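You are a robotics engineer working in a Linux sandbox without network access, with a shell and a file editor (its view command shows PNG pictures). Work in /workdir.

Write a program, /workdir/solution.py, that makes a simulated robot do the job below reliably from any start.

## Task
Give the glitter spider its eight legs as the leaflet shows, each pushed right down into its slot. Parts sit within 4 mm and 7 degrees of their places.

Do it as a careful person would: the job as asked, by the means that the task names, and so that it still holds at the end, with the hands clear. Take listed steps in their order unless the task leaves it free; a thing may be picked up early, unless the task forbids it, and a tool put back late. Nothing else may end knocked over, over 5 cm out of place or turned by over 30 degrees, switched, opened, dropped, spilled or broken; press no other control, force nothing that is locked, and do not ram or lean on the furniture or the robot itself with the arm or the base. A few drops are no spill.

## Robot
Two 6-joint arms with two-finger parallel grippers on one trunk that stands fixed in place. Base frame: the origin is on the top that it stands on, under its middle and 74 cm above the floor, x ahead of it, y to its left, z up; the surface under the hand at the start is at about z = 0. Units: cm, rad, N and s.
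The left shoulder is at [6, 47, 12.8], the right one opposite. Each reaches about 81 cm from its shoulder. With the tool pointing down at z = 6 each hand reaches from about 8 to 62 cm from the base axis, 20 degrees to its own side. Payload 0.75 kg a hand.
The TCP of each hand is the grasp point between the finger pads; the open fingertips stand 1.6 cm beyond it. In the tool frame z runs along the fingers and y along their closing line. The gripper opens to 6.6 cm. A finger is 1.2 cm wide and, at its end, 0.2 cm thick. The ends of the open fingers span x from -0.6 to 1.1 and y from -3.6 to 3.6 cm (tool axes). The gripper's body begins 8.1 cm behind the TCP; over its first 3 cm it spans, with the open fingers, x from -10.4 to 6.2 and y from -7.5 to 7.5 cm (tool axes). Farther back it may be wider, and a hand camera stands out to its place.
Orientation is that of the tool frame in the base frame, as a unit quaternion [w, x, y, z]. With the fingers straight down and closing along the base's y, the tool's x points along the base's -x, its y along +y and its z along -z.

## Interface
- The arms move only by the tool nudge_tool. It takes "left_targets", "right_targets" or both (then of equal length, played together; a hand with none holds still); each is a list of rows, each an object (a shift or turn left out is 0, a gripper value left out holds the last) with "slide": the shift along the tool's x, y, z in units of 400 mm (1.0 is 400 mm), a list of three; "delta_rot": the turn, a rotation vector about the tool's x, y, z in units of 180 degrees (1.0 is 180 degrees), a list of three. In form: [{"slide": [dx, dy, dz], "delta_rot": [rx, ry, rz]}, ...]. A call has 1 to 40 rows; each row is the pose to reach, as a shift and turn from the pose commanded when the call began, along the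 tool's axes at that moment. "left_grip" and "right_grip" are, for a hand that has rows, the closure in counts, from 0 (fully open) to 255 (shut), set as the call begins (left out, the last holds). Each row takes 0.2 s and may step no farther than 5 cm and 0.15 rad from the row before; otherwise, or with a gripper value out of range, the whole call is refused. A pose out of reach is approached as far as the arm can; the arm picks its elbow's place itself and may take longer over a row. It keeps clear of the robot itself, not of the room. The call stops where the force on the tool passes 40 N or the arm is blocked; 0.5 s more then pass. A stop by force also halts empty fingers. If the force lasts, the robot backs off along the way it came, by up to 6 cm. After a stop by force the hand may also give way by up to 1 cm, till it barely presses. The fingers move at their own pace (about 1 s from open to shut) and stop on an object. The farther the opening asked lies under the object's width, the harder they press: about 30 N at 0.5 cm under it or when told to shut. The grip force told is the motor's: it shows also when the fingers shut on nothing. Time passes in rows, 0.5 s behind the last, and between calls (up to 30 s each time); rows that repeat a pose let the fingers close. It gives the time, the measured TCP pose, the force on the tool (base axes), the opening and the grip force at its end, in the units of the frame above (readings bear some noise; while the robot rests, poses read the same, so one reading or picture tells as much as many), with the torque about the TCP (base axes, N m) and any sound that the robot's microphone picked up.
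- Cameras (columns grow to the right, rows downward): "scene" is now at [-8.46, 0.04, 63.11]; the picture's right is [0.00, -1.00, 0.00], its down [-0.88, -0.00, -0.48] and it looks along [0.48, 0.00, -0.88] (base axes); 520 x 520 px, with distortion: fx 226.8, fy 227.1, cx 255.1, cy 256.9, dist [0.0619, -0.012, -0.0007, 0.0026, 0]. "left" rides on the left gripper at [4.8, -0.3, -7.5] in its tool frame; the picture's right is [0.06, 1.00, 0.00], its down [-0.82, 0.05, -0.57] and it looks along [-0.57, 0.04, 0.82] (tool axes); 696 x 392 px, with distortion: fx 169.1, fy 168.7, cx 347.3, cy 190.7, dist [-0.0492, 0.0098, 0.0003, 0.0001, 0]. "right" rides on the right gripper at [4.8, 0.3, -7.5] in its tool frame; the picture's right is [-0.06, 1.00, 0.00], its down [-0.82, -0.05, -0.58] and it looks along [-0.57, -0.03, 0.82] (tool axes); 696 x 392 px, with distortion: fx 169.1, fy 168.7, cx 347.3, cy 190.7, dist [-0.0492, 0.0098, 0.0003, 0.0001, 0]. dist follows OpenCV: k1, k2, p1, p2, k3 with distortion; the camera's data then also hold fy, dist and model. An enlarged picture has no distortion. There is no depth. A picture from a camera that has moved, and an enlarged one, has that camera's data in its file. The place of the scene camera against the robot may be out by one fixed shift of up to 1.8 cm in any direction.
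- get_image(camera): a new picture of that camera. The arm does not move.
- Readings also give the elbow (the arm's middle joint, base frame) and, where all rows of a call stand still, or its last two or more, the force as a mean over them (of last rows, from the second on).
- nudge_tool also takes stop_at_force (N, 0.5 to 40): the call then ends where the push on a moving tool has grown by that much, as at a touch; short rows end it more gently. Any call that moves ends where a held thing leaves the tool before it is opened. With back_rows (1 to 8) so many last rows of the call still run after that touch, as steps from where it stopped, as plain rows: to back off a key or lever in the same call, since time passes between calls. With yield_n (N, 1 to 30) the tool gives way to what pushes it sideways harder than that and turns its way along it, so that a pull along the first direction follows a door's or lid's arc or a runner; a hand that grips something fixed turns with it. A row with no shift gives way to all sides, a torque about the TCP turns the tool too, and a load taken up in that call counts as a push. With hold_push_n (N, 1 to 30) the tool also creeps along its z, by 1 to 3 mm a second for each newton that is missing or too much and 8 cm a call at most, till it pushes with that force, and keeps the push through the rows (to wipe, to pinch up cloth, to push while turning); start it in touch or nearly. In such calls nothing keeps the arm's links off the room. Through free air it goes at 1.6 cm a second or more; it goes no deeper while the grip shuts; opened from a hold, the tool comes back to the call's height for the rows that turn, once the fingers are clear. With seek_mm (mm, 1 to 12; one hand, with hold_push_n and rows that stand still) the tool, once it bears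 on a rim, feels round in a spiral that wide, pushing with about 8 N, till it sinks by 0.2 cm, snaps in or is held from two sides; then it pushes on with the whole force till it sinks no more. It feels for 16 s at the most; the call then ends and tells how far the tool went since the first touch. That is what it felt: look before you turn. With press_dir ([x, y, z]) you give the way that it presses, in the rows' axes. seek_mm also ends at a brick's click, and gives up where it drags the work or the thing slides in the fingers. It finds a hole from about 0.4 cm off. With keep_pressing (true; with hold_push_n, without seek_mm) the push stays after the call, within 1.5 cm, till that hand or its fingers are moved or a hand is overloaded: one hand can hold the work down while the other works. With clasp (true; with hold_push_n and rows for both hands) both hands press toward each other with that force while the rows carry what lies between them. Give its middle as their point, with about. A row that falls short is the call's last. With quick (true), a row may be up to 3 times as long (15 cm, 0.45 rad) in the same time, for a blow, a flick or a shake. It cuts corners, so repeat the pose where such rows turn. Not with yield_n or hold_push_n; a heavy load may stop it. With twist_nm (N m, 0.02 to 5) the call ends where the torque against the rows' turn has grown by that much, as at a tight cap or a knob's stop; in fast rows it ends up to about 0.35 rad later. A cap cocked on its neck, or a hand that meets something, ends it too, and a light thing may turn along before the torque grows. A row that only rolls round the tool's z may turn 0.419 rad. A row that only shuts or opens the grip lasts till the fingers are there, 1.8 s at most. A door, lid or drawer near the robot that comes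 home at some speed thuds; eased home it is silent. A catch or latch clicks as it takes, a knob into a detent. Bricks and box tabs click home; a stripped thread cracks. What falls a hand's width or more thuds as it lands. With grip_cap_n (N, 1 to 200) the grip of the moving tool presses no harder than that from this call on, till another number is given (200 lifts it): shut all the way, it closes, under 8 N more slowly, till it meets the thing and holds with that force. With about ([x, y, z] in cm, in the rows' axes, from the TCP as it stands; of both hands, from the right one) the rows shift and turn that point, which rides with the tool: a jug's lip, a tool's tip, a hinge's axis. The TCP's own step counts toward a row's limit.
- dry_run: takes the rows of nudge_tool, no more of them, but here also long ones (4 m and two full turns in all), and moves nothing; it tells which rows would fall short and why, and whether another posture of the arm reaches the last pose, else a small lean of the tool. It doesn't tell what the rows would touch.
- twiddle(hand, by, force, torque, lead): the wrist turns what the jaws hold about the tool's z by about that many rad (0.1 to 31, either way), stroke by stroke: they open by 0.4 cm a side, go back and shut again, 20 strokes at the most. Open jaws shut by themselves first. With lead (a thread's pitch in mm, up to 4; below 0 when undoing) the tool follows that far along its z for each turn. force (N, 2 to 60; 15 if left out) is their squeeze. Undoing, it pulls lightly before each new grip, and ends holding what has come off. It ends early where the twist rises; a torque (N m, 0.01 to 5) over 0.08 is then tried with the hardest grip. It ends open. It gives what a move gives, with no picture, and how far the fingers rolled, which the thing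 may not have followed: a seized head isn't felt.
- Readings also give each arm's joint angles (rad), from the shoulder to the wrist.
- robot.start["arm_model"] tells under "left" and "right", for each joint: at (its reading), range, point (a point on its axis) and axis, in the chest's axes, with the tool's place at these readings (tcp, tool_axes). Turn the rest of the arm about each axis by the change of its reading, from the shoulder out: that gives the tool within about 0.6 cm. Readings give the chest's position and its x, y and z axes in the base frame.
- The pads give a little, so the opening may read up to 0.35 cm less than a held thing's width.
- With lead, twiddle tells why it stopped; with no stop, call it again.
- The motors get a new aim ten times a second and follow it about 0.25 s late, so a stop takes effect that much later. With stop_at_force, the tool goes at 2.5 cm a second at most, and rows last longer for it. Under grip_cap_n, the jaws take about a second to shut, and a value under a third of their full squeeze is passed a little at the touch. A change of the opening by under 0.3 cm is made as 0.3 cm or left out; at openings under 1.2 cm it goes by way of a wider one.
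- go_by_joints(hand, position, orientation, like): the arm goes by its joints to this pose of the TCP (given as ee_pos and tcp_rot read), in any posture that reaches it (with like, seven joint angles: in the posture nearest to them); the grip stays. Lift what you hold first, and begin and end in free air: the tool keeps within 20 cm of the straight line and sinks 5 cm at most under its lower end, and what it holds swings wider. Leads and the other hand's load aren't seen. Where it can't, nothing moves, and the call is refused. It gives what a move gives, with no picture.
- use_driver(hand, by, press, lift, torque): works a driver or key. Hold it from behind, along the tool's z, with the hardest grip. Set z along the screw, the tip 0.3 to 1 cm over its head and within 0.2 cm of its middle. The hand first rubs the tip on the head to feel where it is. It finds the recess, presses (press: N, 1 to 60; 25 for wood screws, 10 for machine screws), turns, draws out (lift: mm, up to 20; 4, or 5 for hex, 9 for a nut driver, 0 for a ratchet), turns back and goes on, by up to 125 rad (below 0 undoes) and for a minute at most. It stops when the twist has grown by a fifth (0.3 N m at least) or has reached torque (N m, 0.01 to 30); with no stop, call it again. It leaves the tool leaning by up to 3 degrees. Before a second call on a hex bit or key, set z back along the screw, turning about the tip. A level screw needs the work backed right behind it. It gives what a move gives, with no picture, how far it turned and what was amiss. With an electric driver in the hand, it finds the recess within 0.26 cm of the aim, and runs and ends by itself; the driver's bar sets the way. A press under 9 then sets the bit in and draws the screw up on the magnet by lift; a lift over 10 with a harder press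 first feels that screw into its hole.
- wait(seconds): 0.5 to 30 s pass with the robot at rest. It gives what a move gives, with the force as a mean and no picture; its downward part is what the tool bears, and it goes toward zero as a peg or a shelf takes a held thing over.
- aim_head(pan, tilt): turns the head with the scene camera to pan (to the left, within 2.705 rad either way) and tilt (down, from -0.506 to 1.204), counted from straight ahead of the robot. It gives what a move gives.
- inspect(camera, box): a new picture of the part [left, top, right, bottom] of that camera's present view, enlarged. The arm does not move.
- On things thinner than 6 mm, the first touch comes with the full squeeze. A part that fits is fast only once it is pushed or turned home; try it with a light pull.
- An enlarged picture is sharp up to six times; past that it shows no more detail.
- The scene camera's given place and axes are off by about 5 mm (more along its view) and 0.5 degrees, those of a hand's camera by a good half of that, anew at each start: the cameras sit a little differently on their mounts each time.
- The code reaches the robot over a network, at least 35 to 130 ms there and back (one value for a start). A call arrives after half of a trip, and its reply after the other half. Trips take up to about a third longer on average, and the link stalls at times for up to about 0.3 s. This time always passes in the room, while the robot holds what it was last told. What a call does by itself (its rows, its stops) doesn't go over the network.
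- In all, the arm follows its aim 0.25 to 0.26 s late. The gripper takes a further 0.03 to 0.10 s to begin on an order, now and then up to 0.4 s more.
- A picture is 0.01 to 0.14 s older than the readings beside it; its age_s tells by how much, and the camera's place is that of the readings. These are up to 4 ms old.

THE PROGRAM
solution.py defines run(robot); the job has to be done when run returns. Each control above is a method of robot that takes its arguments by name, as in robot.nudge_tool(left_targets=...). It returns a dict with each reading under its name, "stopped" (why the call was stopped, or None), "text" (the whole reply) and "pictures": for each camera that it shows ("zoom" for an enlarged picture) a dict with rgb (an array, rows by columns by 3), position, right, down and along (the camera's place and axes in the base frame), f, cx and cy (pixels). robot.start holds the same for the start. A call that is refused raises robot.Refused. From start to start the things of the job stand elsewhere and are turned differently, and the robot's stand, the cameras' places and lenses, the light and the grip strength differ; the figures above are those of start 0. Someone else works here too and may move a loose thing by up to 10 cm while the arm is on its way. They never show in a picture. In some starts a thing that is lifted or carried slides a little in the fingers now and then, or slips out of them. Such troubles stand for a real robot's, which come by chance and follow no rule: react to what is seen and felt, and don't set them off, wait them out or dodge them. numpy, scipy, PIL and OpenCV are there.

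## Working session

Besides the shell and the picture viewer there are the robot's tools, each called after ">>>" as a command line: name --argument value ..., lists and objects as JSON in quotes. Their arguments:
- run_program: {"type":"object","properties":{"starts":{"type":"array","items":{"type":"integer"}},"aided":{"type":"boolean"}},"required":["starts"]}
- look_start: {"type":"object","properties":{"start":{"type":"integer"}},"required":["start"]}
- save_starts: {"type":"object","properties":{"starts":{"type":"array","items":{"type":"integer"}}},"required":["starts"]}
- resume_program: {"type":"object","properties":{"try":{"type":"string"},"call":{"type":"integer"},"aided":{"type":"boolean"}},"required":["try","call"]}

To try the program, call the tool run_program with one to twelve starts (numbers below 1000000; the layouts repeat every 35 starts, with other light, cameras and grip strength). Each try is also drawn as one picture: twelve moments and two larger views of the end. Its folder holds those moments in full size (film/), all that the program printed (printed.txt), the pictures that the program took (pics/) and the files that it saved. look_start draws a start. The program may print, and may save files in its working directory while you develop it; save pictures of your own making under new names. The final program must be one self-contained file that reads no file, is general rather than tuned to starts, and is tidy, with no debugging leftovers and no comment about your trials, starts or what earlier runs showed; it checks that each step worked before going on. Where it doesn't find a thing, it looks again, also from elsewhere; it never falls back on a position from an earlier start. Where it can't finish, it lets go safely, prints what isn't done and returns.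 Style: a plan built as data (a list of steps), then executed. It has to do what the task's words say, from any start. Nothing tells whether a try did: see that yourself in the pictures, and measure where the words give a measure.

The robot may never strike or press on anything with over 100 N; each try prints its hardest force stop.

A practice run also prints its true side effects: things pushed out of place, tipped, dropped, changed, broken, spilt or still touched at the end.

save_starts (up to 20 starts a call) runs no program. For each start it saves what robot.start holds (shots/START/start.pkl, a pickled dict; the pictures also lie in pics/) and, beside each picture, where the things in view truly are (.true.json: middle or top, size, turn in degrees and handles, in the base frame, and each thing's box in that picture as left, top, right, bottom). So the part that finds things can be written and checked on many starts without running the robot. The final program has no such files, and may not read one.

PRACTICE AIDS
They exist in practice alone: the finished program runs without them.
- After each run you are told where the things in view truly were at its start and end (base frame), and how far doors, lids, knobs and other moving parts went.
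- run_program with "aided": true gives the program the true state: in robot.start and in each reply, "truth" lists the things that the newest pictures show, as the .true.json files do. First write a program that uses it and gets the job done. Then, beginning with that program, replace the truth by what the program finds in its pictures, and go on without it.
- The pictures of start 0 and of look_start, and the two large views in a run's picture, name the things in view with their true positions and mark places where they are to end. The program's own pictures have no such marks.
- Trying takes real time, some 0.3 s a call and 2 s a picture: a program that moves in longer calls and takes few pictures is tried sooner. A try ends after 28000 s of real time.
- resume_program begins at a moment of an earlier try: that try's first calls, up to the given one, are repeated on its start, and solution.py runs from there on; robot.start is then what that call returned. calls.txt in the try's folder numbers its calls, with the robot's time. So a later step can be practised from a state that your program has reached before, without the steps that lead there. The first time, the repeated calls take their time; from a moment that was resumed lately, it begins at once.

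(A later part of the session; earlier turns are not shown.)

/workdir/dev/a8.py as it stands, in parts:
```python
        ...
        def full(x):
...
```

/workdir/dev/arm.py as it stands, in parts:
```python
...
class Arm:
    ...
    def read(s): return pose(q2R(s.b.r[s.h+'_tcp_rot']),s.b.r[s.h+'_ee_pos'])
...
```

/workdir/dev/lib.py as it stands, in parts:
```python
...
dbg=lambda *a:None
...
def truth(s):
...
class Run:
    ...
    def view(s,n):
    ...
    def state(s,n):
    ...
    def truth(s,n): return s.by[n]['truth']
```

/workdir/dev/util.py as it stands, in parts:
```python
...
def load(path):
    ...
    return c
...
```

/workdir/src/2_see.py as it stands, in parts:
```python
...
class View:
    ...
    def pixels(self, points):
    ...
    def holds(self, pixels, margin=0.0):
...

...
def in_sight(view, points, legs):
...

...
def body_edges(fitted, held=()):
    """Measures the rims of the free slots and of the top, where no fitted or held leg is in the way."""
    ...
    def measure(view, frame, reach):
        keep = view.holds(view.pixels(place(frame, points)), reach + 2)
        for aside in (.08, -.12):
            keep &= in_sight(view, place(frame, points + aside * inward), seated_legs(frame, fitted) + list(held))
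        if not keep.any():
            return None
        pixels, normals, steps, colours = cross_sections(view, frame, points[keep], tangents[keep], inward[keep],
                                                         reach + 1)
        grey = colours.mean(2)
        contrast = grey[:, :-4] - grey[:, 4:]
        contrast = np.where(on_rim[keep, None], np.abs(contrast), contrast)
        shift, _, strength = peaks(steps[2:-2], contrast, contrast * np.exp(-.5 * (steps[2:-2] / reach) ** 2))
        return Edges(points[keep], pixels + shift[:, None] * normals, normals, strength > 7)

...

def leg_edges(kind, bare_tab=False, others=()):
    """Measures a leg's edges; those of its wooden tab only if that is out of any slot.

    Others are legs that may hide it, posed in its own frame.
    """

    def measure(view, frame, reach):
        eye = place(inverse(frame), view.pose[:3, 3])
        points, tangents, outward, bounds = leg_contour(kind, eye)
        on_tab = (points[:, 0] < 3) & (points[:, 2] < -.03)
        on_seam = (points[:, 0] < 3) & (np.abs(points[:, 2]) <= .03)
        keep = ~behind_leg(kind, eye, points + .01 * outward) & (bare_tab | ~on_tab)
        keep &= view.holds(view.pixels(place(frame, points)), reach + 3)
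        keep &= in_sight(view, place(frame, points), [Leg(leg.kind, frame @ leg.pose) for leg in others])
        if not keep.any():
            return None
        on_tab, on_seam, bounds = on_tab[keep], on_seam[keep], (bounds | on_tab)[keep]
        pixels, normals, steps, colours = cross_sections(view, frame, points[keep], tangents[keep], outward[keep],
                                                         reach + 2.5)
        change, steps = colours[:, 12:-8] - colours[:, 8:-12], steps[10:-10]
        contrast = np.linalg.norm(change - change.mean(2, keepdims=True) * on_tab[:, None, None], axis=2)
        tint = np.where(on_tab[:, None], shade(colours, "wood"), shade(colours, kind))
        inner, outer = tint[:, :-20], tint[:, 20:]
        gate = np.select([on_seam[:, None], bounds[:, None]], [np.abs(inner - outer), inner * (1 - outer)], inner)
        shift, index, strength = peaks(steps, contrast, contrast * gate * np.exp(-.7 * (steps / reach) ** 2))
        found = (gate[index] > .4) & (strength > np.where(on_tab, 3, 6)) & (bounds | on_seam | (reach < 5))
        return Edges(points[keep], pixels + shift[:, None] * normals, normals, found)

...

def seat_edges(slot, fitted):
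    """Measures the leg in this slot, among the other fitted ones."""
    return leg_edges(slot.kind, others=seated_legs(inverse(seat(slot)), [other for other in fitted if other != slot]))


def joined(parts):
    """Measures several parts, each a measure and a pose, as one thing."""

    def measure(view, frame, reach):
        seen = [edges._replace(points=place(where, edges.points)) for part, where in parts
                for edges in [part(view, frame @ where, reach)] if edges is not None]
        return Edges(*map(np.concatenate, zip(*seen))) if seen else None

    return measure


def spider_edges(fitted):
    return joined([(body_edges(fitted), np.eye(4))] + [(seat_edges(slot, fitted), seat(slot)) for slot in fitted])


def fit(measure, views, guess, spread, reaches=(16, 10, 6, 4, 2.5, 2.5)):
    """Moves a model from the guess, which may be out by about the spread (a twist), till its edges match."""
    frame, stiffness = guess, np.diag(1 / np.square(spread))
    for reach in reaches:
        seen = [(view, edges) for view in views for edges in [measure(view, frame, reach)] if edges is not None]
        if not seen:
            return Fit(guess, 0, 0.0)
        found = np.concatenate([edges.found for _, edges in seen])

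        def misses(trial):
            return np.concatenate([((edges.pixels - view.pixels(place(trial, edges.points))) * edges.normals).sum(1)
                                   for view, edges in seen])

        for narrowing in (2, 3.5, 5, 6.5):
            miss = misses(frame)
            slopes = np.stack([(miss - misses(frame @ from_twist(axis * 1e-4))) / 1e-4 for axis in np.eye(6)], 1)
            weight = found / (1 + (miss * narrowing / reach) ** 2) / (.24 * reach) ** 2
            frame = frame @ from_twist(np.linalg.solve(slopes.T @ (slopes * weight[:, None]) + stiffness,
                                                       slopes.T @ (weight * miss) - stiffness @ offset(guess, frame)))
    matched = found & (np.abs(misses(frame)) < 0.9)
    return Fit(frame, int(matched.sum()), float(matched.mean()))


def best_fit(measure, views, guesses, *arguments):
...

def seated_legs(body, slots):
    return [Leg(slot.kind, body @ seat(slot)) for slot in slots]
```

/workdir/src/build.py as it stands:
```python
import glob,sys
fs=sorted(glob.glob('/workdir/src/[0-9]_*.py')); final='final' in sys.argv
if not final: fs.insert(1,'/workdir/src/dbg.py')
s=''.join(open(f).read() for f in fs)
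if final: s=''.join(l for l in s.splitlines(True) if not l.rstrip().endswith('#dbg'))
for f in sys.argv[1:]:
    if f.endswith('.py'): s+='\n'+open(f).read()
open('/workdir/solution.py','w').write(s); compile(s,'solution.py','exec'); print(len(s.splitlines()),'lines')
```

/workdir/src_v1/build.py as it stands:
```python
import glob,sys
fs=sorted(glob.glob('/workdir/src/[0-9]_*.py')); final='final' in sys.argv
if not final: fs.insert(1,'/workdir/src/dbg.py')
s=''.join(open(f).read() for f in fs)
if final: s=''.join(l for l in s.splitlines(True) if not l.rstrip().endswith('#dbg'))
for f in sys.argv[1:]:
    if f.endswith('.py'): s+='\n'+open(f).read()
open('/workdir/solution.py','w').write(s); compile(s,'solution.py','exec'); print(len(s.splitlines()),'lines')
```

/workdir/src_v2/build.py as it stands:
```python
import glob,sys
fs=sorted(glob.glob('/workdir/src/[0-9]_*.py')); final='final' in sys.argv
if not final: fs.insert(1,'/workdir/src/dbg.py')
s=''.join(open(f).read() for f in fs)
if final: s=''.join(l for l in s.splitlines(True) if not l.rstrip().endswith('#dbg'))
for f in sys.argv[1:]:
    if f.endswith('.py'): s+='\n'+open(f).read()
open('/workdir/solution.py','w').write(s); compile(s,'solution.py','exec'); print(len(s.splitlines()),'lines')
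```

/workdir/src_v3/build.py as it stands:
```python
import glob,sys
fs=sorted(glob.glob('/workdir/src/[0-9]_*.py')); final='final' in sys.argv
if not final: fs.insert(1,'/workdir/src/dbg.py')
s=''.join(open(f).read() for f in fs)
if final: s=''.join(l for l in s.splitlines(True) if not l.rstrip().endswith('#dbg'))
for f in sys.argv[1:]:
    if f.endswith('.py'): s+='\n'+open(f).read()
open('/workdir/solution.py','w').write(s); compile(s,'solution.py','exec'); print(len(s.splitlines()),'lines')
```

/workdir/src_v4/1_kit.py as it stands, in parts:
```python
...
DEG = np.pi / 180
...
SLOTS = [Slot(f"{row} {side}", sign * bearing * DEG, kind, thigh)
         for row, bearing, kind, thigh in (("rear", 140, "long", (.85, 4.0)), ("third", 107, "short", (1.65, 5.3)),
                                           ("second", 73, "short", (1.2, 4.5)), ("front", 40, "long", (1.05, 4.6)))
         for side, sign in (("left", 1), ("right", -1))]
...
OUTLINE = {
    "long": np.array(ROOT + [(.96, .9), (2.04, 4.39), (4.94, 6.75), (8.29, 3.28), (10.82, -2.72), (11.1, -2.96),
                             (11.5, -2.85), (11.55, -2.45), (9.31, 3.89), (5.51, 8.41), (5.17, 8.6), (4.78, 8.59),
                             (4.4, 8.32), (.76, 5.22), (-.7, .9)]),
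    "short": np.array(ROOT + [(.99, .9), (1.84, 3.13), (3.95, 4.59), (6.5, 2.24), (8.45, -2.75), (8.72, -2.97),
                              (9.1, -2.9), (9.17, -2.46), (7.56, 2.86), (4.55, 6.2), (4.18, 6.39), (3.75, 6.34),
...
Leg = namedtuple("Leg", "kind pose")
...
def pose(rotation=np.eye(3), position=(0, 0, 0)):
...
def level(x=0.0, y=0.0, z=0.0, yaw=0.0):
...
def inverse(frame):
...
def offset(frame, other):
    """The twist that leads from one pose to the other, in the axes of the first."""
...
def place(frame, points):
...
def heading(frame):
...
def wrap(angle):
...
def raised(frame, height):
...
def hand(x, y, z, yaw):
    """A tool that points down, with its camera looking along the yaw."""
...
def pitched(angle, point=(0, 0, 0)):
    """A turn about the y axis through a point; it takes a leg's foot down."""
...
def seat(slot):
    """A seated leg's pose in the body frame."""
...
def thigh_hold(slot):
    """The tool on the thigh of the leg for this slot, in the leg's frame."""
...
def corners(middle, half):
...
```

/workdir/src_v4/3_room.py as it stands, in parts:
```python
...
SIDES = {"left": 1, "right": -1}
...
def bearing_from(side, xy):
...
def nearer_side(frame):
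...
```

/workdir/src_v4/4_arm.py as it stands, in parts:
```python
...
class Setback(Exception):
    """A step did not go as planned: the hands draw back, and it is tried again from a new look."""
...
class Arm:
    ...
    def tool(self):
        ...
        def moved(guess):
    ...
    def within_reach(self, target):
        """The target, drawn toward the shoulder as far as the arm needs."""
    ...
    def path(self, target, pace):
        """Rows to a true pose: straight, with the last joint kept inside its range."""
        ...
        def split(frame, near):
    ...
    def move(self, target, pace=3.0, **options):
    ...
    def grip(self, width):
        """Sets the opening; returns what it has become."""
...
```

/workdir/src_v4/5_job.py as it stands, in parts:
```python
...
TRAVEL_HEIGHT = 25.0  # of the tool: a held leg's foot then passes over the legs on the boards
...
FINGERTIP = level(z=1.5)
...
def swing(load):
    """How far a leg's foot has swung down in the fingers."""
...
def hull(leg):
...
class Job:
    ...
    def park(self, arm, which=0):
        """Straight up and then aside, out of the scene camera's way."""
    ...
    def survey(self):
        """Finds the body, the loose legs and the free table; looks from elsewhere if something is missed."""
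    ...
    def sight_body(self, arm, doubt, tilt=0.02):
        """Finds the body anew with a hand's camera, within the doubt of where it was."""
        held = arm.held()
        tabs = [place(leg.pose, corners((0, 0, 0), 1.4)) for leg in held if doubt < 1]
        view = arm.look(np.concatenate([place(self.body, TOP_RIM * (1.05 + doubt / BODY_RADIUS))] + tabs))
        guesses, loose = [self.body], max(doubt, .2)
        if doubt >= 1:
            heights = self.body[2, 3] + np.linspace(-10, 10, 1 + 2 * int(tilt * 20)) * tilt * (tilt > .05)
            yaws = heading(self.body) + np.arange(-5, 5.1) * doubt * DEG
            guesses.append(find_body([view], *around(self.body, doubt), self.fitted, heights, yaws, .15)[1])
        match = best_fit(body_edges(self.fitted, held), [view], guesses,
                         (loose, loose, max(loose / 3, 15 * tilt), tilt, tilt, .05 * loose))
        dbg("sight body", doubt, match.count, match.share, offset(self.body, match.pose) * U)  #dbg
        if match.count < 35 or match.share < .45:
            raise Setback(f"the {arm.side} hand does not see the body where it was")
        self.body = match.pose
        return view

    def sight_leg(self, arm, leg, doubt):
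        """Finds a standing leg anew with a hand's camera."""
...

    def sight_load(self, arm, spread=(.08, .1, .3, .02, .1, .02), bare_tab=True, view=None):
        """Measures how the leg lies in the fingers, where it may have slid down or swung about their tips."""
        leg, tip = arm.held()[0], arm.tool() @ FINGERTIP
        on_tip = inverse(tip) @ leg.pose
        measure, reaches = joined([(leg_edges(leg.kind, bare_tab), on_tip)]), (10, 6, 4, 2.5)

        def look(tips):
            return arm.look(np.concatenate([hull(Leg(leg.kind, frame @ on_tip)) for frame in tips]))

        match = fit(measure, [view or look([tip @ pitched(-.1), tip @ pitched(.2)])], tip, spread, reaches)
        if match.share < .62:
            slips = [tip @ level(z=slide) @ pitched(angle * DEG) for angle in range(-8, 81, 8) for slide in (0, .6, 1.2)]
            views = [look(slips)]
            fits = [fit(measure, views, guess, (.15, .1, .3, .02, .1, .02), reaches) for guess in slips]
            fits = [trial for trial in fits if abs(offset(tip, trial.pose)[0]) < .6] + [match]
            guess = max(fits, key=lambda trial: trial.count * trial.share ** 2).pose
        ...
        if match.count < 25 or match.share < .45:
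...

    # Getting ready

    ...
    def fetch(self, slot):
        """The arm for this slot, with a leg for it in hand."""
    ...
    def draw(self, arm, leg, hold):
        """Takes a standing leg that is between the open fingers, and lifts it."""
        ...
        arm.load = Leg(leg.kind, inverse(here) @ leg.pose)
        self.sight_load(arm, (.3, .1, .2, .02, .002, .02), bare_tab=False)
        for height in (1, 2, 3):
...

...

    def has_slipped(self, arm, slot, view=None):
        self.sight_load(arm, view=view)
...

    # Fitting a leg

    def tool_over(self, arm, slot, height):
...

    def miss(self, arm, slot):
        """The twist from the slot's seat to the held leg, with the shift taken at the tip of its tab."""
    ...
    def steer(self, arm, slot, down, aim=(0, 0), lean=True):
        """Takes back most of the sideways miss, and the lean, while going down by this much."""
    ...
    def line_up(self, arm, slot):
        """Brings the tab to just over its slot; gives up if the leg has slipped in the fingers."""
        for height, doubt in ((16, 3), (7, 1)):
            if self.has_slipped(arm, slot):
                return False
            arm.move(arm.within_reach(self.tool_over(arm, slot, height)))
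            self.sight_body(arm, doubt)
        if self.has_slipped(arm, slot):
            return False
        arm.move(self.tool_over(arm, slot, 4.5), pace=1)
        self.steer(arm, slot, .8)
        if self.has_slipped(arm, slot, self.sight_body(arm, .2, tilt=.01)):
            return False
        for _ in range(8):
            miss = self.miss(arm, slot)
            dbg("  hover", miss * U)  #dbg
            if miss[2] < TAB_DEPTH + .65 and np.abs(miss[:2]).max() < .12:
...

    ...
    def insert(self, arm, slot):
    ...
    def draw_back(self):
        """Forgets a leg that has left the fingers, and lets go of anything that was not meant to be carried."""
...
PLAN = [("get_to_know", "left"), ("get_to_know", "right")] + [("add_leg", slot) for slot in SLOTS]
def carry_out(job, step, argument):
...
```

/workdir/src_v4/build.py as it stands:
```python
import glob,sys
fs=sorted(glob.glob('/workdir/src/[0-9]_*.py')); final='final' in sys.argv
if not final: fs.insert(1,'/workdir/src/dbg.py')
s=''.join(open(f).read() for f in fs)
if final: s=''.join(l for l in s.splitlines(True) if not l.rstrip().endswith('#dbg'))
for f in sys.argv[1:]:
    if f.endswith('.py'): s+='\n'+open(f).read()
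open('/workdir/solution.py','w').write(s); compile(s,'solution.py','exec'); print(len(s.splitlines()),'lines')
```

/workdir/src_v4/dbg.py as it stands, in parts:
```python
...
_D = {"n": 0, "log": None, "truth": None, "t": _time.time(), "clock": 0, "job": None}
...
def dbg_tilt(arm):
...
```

View /tmp/m.png

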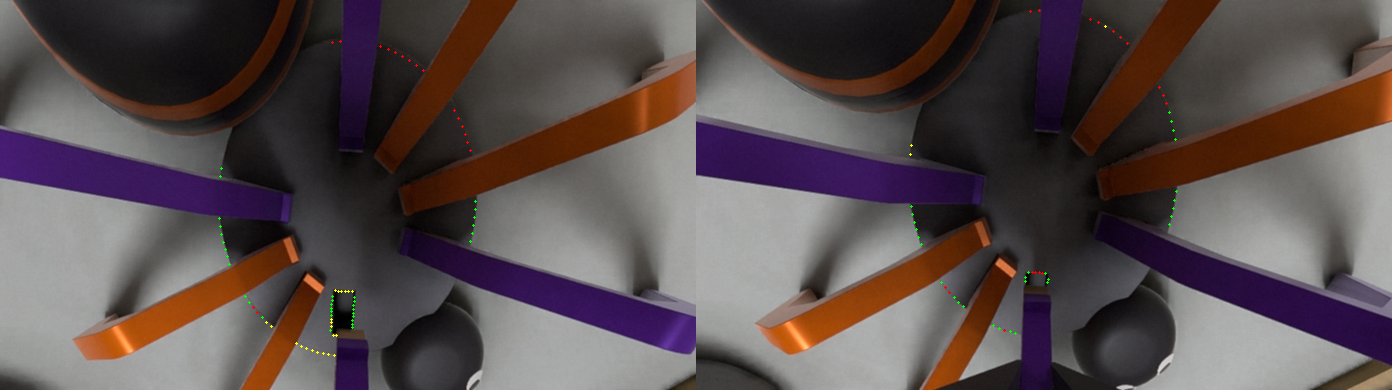

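```bash
cd /workdir && python3 - <<'E'
p='src/2_see.py'; s=open(p).read()
s=s.replace('''def leg_edges(kind, bare_tab=False, others=()):
    """Measures a leg's edges; those of its wooden tab only if that is out of any slot.
''','''def leg_edges(kind, bare_tab=False, others=(), root_only=False):
    """Measures a leg's edges; those of its wooden tab only if that is out of any slot.
''')
s=s.replace('''        keep &= view.holds(view.pixels(place(frame, points)), reach + 3)
        keep &= in_sight(view, place(frame, points), [Leg''','''        keep &= view.holds(view.pixels(place(frame, points)), reach + 3)
        if root_only:
            keep &= np.linalg.norm(points, axis=1) < 2
        keep &= in_sight(view, place(frame, points), [Leg''')
old=s[s.index("def seat_edges"):s.index("def joined")]
s=s.replace(old,'''def seat_edges(slot, fitted, held=(), root_only=False):
    """Measures the leg in this slot, among the other fitted ones and a held one (posed in the body frame)."""
    others = seated_legs(np.eye(4), [other for other in fitted if other != slot]) + list(held)
    return leg_edges(slot.kind, False, moved(inverse(seat(slot)), others), root_only)


''')
old=s[s.index("def spider_edges"):s.index("def fit(")]
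s=s.replace(old,'''def spider_edges(fitted, held=(), root_only=False):
    return joined([(body_edges(fitted, held), np.eye(4))]
                  + [(seat_edges(slot, fitted, held, root_only), seat(slot)) for slot in fitted])


''')
s=s.replace("seated_legs(frame, fitted) + list(held))","seated_legs(frame, fitted) + moved(frame, held))")
s=s.replace("[Leg(leg.kind, frame @ leg.pose) for leg in others])","moved(frame, others))")
s=s.replace('''def seated_legs(body''','''def moved(frame, legs):
    return [Leg(leg.kind, frame @ leg.pose) for leg in legs]


def seated_legs(body''')
open(p,'w').write(s)
E
cd dev; cat > e4.py <<'E'
from lib import *
import re
rows=[]; t=time.time()
for d in sorted(glob.glob('/workdir/runs/018_*')):
    R=Run(d); L=open(d+'/dbg.txt').read().splitlines()
    for i,line in enumerate(L):
        m=re.match(r'\[(\d+)\] sight body (\S+) (\d+) (\S+) \[(.*)\]',line)
        if not m or m[2]!='0.2': continue
        n=int(m[1]); st=R.state(n); v=R.view(n); g=st['body']
        if len(st['fitted'])<4: continue
        held=[Leg(st['load'].kind,inverse(g)@st['tool']@st['load'].pose)]
        sp=(.2,.2,.15,.01,.01,.01)
        a=fit(body_edges(st['fitted'],held),[v],g,sp); b=fit(spider_edges(st['fitted'],held,True),[v],g,sp)
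        s=seat([x for x in SLOTS if x not in st['fitted']][0]); dn=[np.array(q[1].split(),float) for k in L[i+1:i+30] for q in [re.search(r'down \[(.*?)\]',k)] if q]
        mid=min(dn,key=lambda d:abs(d[2]-5)) if dn else np.full(6,np.nan)
        o=offset(a.pose@s,b.pose@s)*U
        rows.append(np.r_[len(st['fitted']),a.count,a.share,b.count,b.share,o,mid[:2],mid[:2]-o[:2]])
rows=np.array(rows)
for k in (4,5,6,7):
    r=rows[rows[:,0]==k]; print(k,'min',r[:,1:5].min(0),'mean',np.nanmean(r[:,5:],0),'std',np.nanstd(r[:,5:],0))
print((time.time()-t)/len(rows))
E
python3 e4.py
```

```text
4 min [128.     0.83 212.     0.74] mean [-0.08  0.08  0.39 -0.13 -0.45  0.11 -0.32  0.18 -0.23  0.1 ] std [0.08 0.1  0.26 0.33 0.46 0.11 0.33 0.42 0.39 0.38]
5 min [ 98.     0.81 201.     0.75] mean [-0.04 -0.06  0.22 -0.03  0.01 -0.05 -0.6   0.38 -0.56  0.44] std [0.07 0.08 0.25 0.5  0.33 0.12 0.28 0.49 0.29 0.51]
6 min [ 62.     0.78 185.     0.73] mean [-0.05  0.04  0.38 -0.2  -0.24 -0.07 -0.04  0.12  0.01  0.09] std [0.12 0.19 0.34 0.53 0.59 0.16 0.46 0.38 0.45 0.48]
7 min [ 31.     0.62 151.     0.59] mean [-0.01 -0.08  0.15  0.38 -0.06  0.04 -0.2   0.26 -0.16  0.31] std [0.1  0.22 0.34 0.35 0.44 0.38 0.47 0.49 0.51 0.64]
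0.20632755756378174
```

```bash
cd /workdir && python3 - <<'E'
p='src/5_job.py'; s=open(p).read()
s=s.replace("match = best_fit(body_edges(self.fitted, held), [view], guesses,","match = best_fit(spider_edges(self.fitted, moved(inverse(self.body), held), root_only=True), [view], guesses,")
old=s[s.index("    def sight_load("):s.index("    # Getting ready")]
new='''    def sight_load(self, arm, spread=(.08, .1, .6, .02, .25, .04), bare_tab=True, view=None):
        """Measures how the leg lies in the fingers, where it may have slid down or swung about their tips."""
        leg, tip = arm.held()[0], arm.tool() @ FINGERTIP
        on_tip = inverse(tip) @ leg.pose
        measure = joined([(leg_edges(leg.kind, bare_tab), on_tip)])
        reaches = (6, 4, 2.5) if view else (40, 24, 14, 8, 4, 2.5)
        for swings in ((-.1, .4), (0, .6, 1.2)):
            tips = [tip @ pitched(angle) for angle in swings]
            views = [view or arm.look(np.concatenate([hull(Leg(leg.kind, frame @ on_tip)) for frame in tips]))]
            match = best_fit(measure, views, tips if len(tips) > 2 else [tip], spread, reaches)
            if match.share > .5 or view or not bare_tab:
                break
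        dbg("sight load", match.count, match.share, offset(tip, match.pose) * U, "swing", swing(Leg(0, inverse(arm.tool()) @ match.pose @ on_tip)) / DEG, dbg_tilt(arm))  #dbg
        if match.count < 25 or match.share < .4:
            raise Setback(f"the {arm.side} hand does not see the leg in its fingers")
        arm.load = Leg(leg.kind, inverse(arm.tool()) @ match.pose @ on_tip)

'''
s=s.replace(old,new)
s=s.replace("self.sight_load(arm, (.3, .1, .2, .02, .002, .02), bare_tab=False)","self.sight_load(arm, (.3, .1, .2, .02, .002, .05), bare_tab=False)")
old=s[s.index("    def has_slipped("):s.index("    # Fitting a leg")]
new='''    def has_slipped(self, arm):
        """Whether the leg has swung too far to go in, or has slid so far that the fingertips are near its edge."""
        self.sight_load(arm)
        x, _, z = (inverse(arm.load.pose) @ FINGERTIP)[:3, 3]
        inside = cv2.pointPolygonTest(np.float32(OUTLINE[arm.load.kind]), (x, z), True)
        dbg("  inside", inside)  #dbg
        return abs(swing(arm.load)) > 12 * DEG or inside < 0

'''
s=s.replace(old,new)
old=s[s.index("        for height, doubt in ((16, 3), (7, 1)):"):s.index("        for _ in range(8):\n            miss = self.miss(arm, slot)\n            dbg(\"  hover")]
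new='''        for height, doubt in ((16, 3), (7, 1)):
            if self.has_slipped(arm):
                return False
            arm.move(arm.within_reach(self.tool_over(arm, slot, height)))
            self.sight_body(arm, doubt)
        arm.move(self.tool_over(arm, slot, 5), pace=1)
        self.steer(arm, slot, .8)
        if self.has_slipped(arm):
            return False
        self.sight_load(arm, (.03, .05, .05, .01, .05, .01), view=self.sight_body(arm, .2, tilt=.01))
'''
s=s.replace(old,new)
open(p,'w').write(s)
E
python3 - <<'E'
import json,glob,numpy as np,cv2,sys
th=json.load(open(glob.glob('/workdir/shots/0/pics/*scene*.true.json')[0]))['things']
for t in th:
    if 'board' in t['name'] or 'leaflet' in t['name']: print({k:v for k,v in t.items() if k!='box'})
sys.path.insert(0,'/workdir/dev')
from lib import *
for sl in SLOTS[::2]:
    print(sl.name,[round(cv2.pointPolygonTest(np.float32(OUTLINE[sl.kind]),(sl.thigh[0],sl.thigh[1]-1.5+d),True),2) for d in (0,.4,.8,1.2,1.6,2,2.4)])
# board frame against its legs
for s in (0,5,9):
    MB,legs=truth(s); th=json.load(open(glob.glob(f'/workdir/shots/{s}/pics/*scene*.true.json')[0]))['things']
    for t in th:
        if 'board' in t['name']:
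            ls=[l for l in legs if (l.pose[1,3]>0)==(t['centre'][1]>0)]
            B=level(*t['centre'][:2],0,heading(ls[0].pose)); print(t['name'],t['size'],[np.round(place(inverse(B),l.pose[:3,3]),1).tolist() for l in ls])
E
```

```text
{'name': 'spider parts board', 'centre': [29.8, 31.1, 2.1], 'size': [16.9, 24.9, 4.2], 'yaw': -89.0, 'tilt': 0, 'foot_top_z': [0.0, 4.2]}
{'name': 'spider fittings board', 'centre': [28.9, -26.6, 2.1], 'size': [16.9, 24.9, 4.2], 'yaw': -79.0, 'tilt': 0, 'foot_top_z': [0.0, 4.2]}
{'name': 'spider leaflet', 'centre': [56.5, -3.6, 13.3], 'size': [42.0, 19.3, 26.5], 'yaw': -93.0, 'tilt': 0, 'foot_top_z': [0.0, 26.5]}
rear left [0.58, 0.7, 0.7, 0.57, 0.44, 0.32, 0.19]
third left [0.66, 0.49, 0.17, -0.16, -0.48, -0.8, -1.13]
second left [0.55, 0.69, 0.55, 0.23, -0.1, -0.42, -0.74]
front left [0.56, 0.68, 0.7, 0.57, 0.44, 0.28, -0.03]
spider parts board [16.9, 24.9, 4.2] [[-5.2, 8.9, 4.2], [-5.2, 2.9, 4.2], [-5.2, -3.1, 4.2], [-5.3, -9.1, 4.2]]
spider fittings board [16.9, 24.9, 4.2] [[-5.2, -8.9, 4.2], [-5.3, -2.9, 4.2], [-5.3, 3.1, 4.2], [-5.3, 9.1, 4.2]]
spider fittings board [16.9, 24.9, 4.2] [[-5.3, -9.0, 4.2], [-5.3, -2.9, 4.2], [-5.2, 3.1, 4.2], [-5.2, 9.0, 4.2]]
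spider parts board [16.9, 24.9, 4.2] [[-5.2, 8.9, 4.2], [-5.2, 2.9, 4.2], [-5.2, -3.1, 4.2], [-5.1, -9.0, 4.2]]
spider fittings board [16.9, 24.9, 4.2] [[-5.3, -8.9, 4.2], [-5.4, -2.9, 4.2], [-5.3, 3.1, 4.2], [-5.2, 9.1, 4.2]]
spider parts board [16.9, 24.9, 4.2] [[-5.2, 9.0, 4.2], [-5.2, 2.9, 4.2], [-5.2, -3.0, 4.2], [-5.1, -9.0, 4.2]]
```

```bash
cd /workdir && cat > dev/x1.py <<'E'
def run(robot):
    job = Job(robot); _D['job'] = job
    rng = np.random.default_rng(int(abs(robot.start["left_ee_pos"][0] * 1000 + robot.start["right_ee_pos"][1] * 100)))
    k = int(rng.integers(0, 6))
    for step, argument in PLAN[:2 + k]:
        dbg("==", step, argument)
        if not carry_out(job, step, argument): return
    seen = []
    for j, how in enumerate(["spider", "lift", "lift" if rng.random() < .5 else "transit"]):
        try:
            job.survey()
            slot = SLOTS[k]
            if j == 0:
                arm = job.fetch(slot)
                arm.move(arm.within_reach(job.tool_over(arm, slot, 16)))
                arm.move(arm.within_reach(job.tool_over(arm, slot, rng.uniform(3.5, 16))))
            else:
                side = list(SIDES)[j - 1] if k % 2 else list(SIDES)[2 - j]
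                legs = [l for l in job.legs if nearer_side(l.pose) == side]
                leg = legs[int(rng.integers(len(legs)))]
                slot = [s for s in SLOTS if s.kind == leg.kind][int(rng.integers(4))]
                arm, hold = job.arms[side], thigh_hold(slot)
                arm.grip(2.8)
                arm.move(arm.within_reach(raised(leg.pose @ hold, TRAVEL_HEIGHT - leg.pose[2, 3] - hold[2, 3])))
                arm.move(raised(leg.pose @ hold, 11.5 - hold[2, 3]), pace=1.5)
                leg = job.sight_leg(arm, leg, 2.5)
                arm.move(raised(leg.pose @ hold, 2), pace=1.5, stop_at_force=20)
                rise = job.rise
                if how == "lift":
                    job.rise = lambda a: a.move(raised(a.tool(), rng.uniform(0, 13)))
                job.draw(arm, leg, hold); job.rise = rise
                if how == "transit":
                    a, b = arm.tool(), arm.within_reach(job.tool_over(arm, slot, 16)); t = rng.uniform(.15, .8)
                    arm.move(hand(*(a[:3, 3] * (1 - t) + b[:3, 3] * t), heading(a) + np.pi + t * wrap(heading(b) - heading(a))))
            kind, at = arm.load.kind, arm.tool()
            arm.load = None; arm.grip(1.15); arm.grip(1.6)
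            job.rise = Job.rise.__get__(job)
            job.survey()
            n0 = _D["n"]
            v = job.scene.look(corners((27, 0, 5), (24, 50, 5)))
            ts = [t for t in _D["last"] if kind in t["name"] and not any(np.linalg.norm(np.array(t["centre"]) - c) < 1.5 for c in seen)]
            zs = {"long": (7.0, 5.8), "short": (5.9, 4.7)}[kind]
            t = max(ts, key=lambda t: t["tilt"] + 10 * min(abs(t["centre"][2] - z) for z in zs))
            c = np.array(t["centre"]); seen.append(c)
            job.scene.look(corners(c, 9))
            arm = job.arms["left" if c[1] > 0 else "right"]
            yaw = bearing_from(arm.side, c[:2]); n1 = _D["n"]
            for y in (-9, 0, 9):
                arm.move(arm.within_reach(hand(*c[:2], 24, yaw) @ level(-1, y)))
                arm.look(corners(c, 8))
            dbg("DROP", how, kind, k, n0, n1, at[:3, 3], t["centre"], t["yaw"], t["tilt"])
        except Setback as s:
            dbg("SETBACK", s); job.rise = Job.rise.__get__(job); job.draw_back()
    for arm in job.arms.values(): job.park(arm)
E
python3 src/build.py dev/x1.py
```

```text
1412 lines
```

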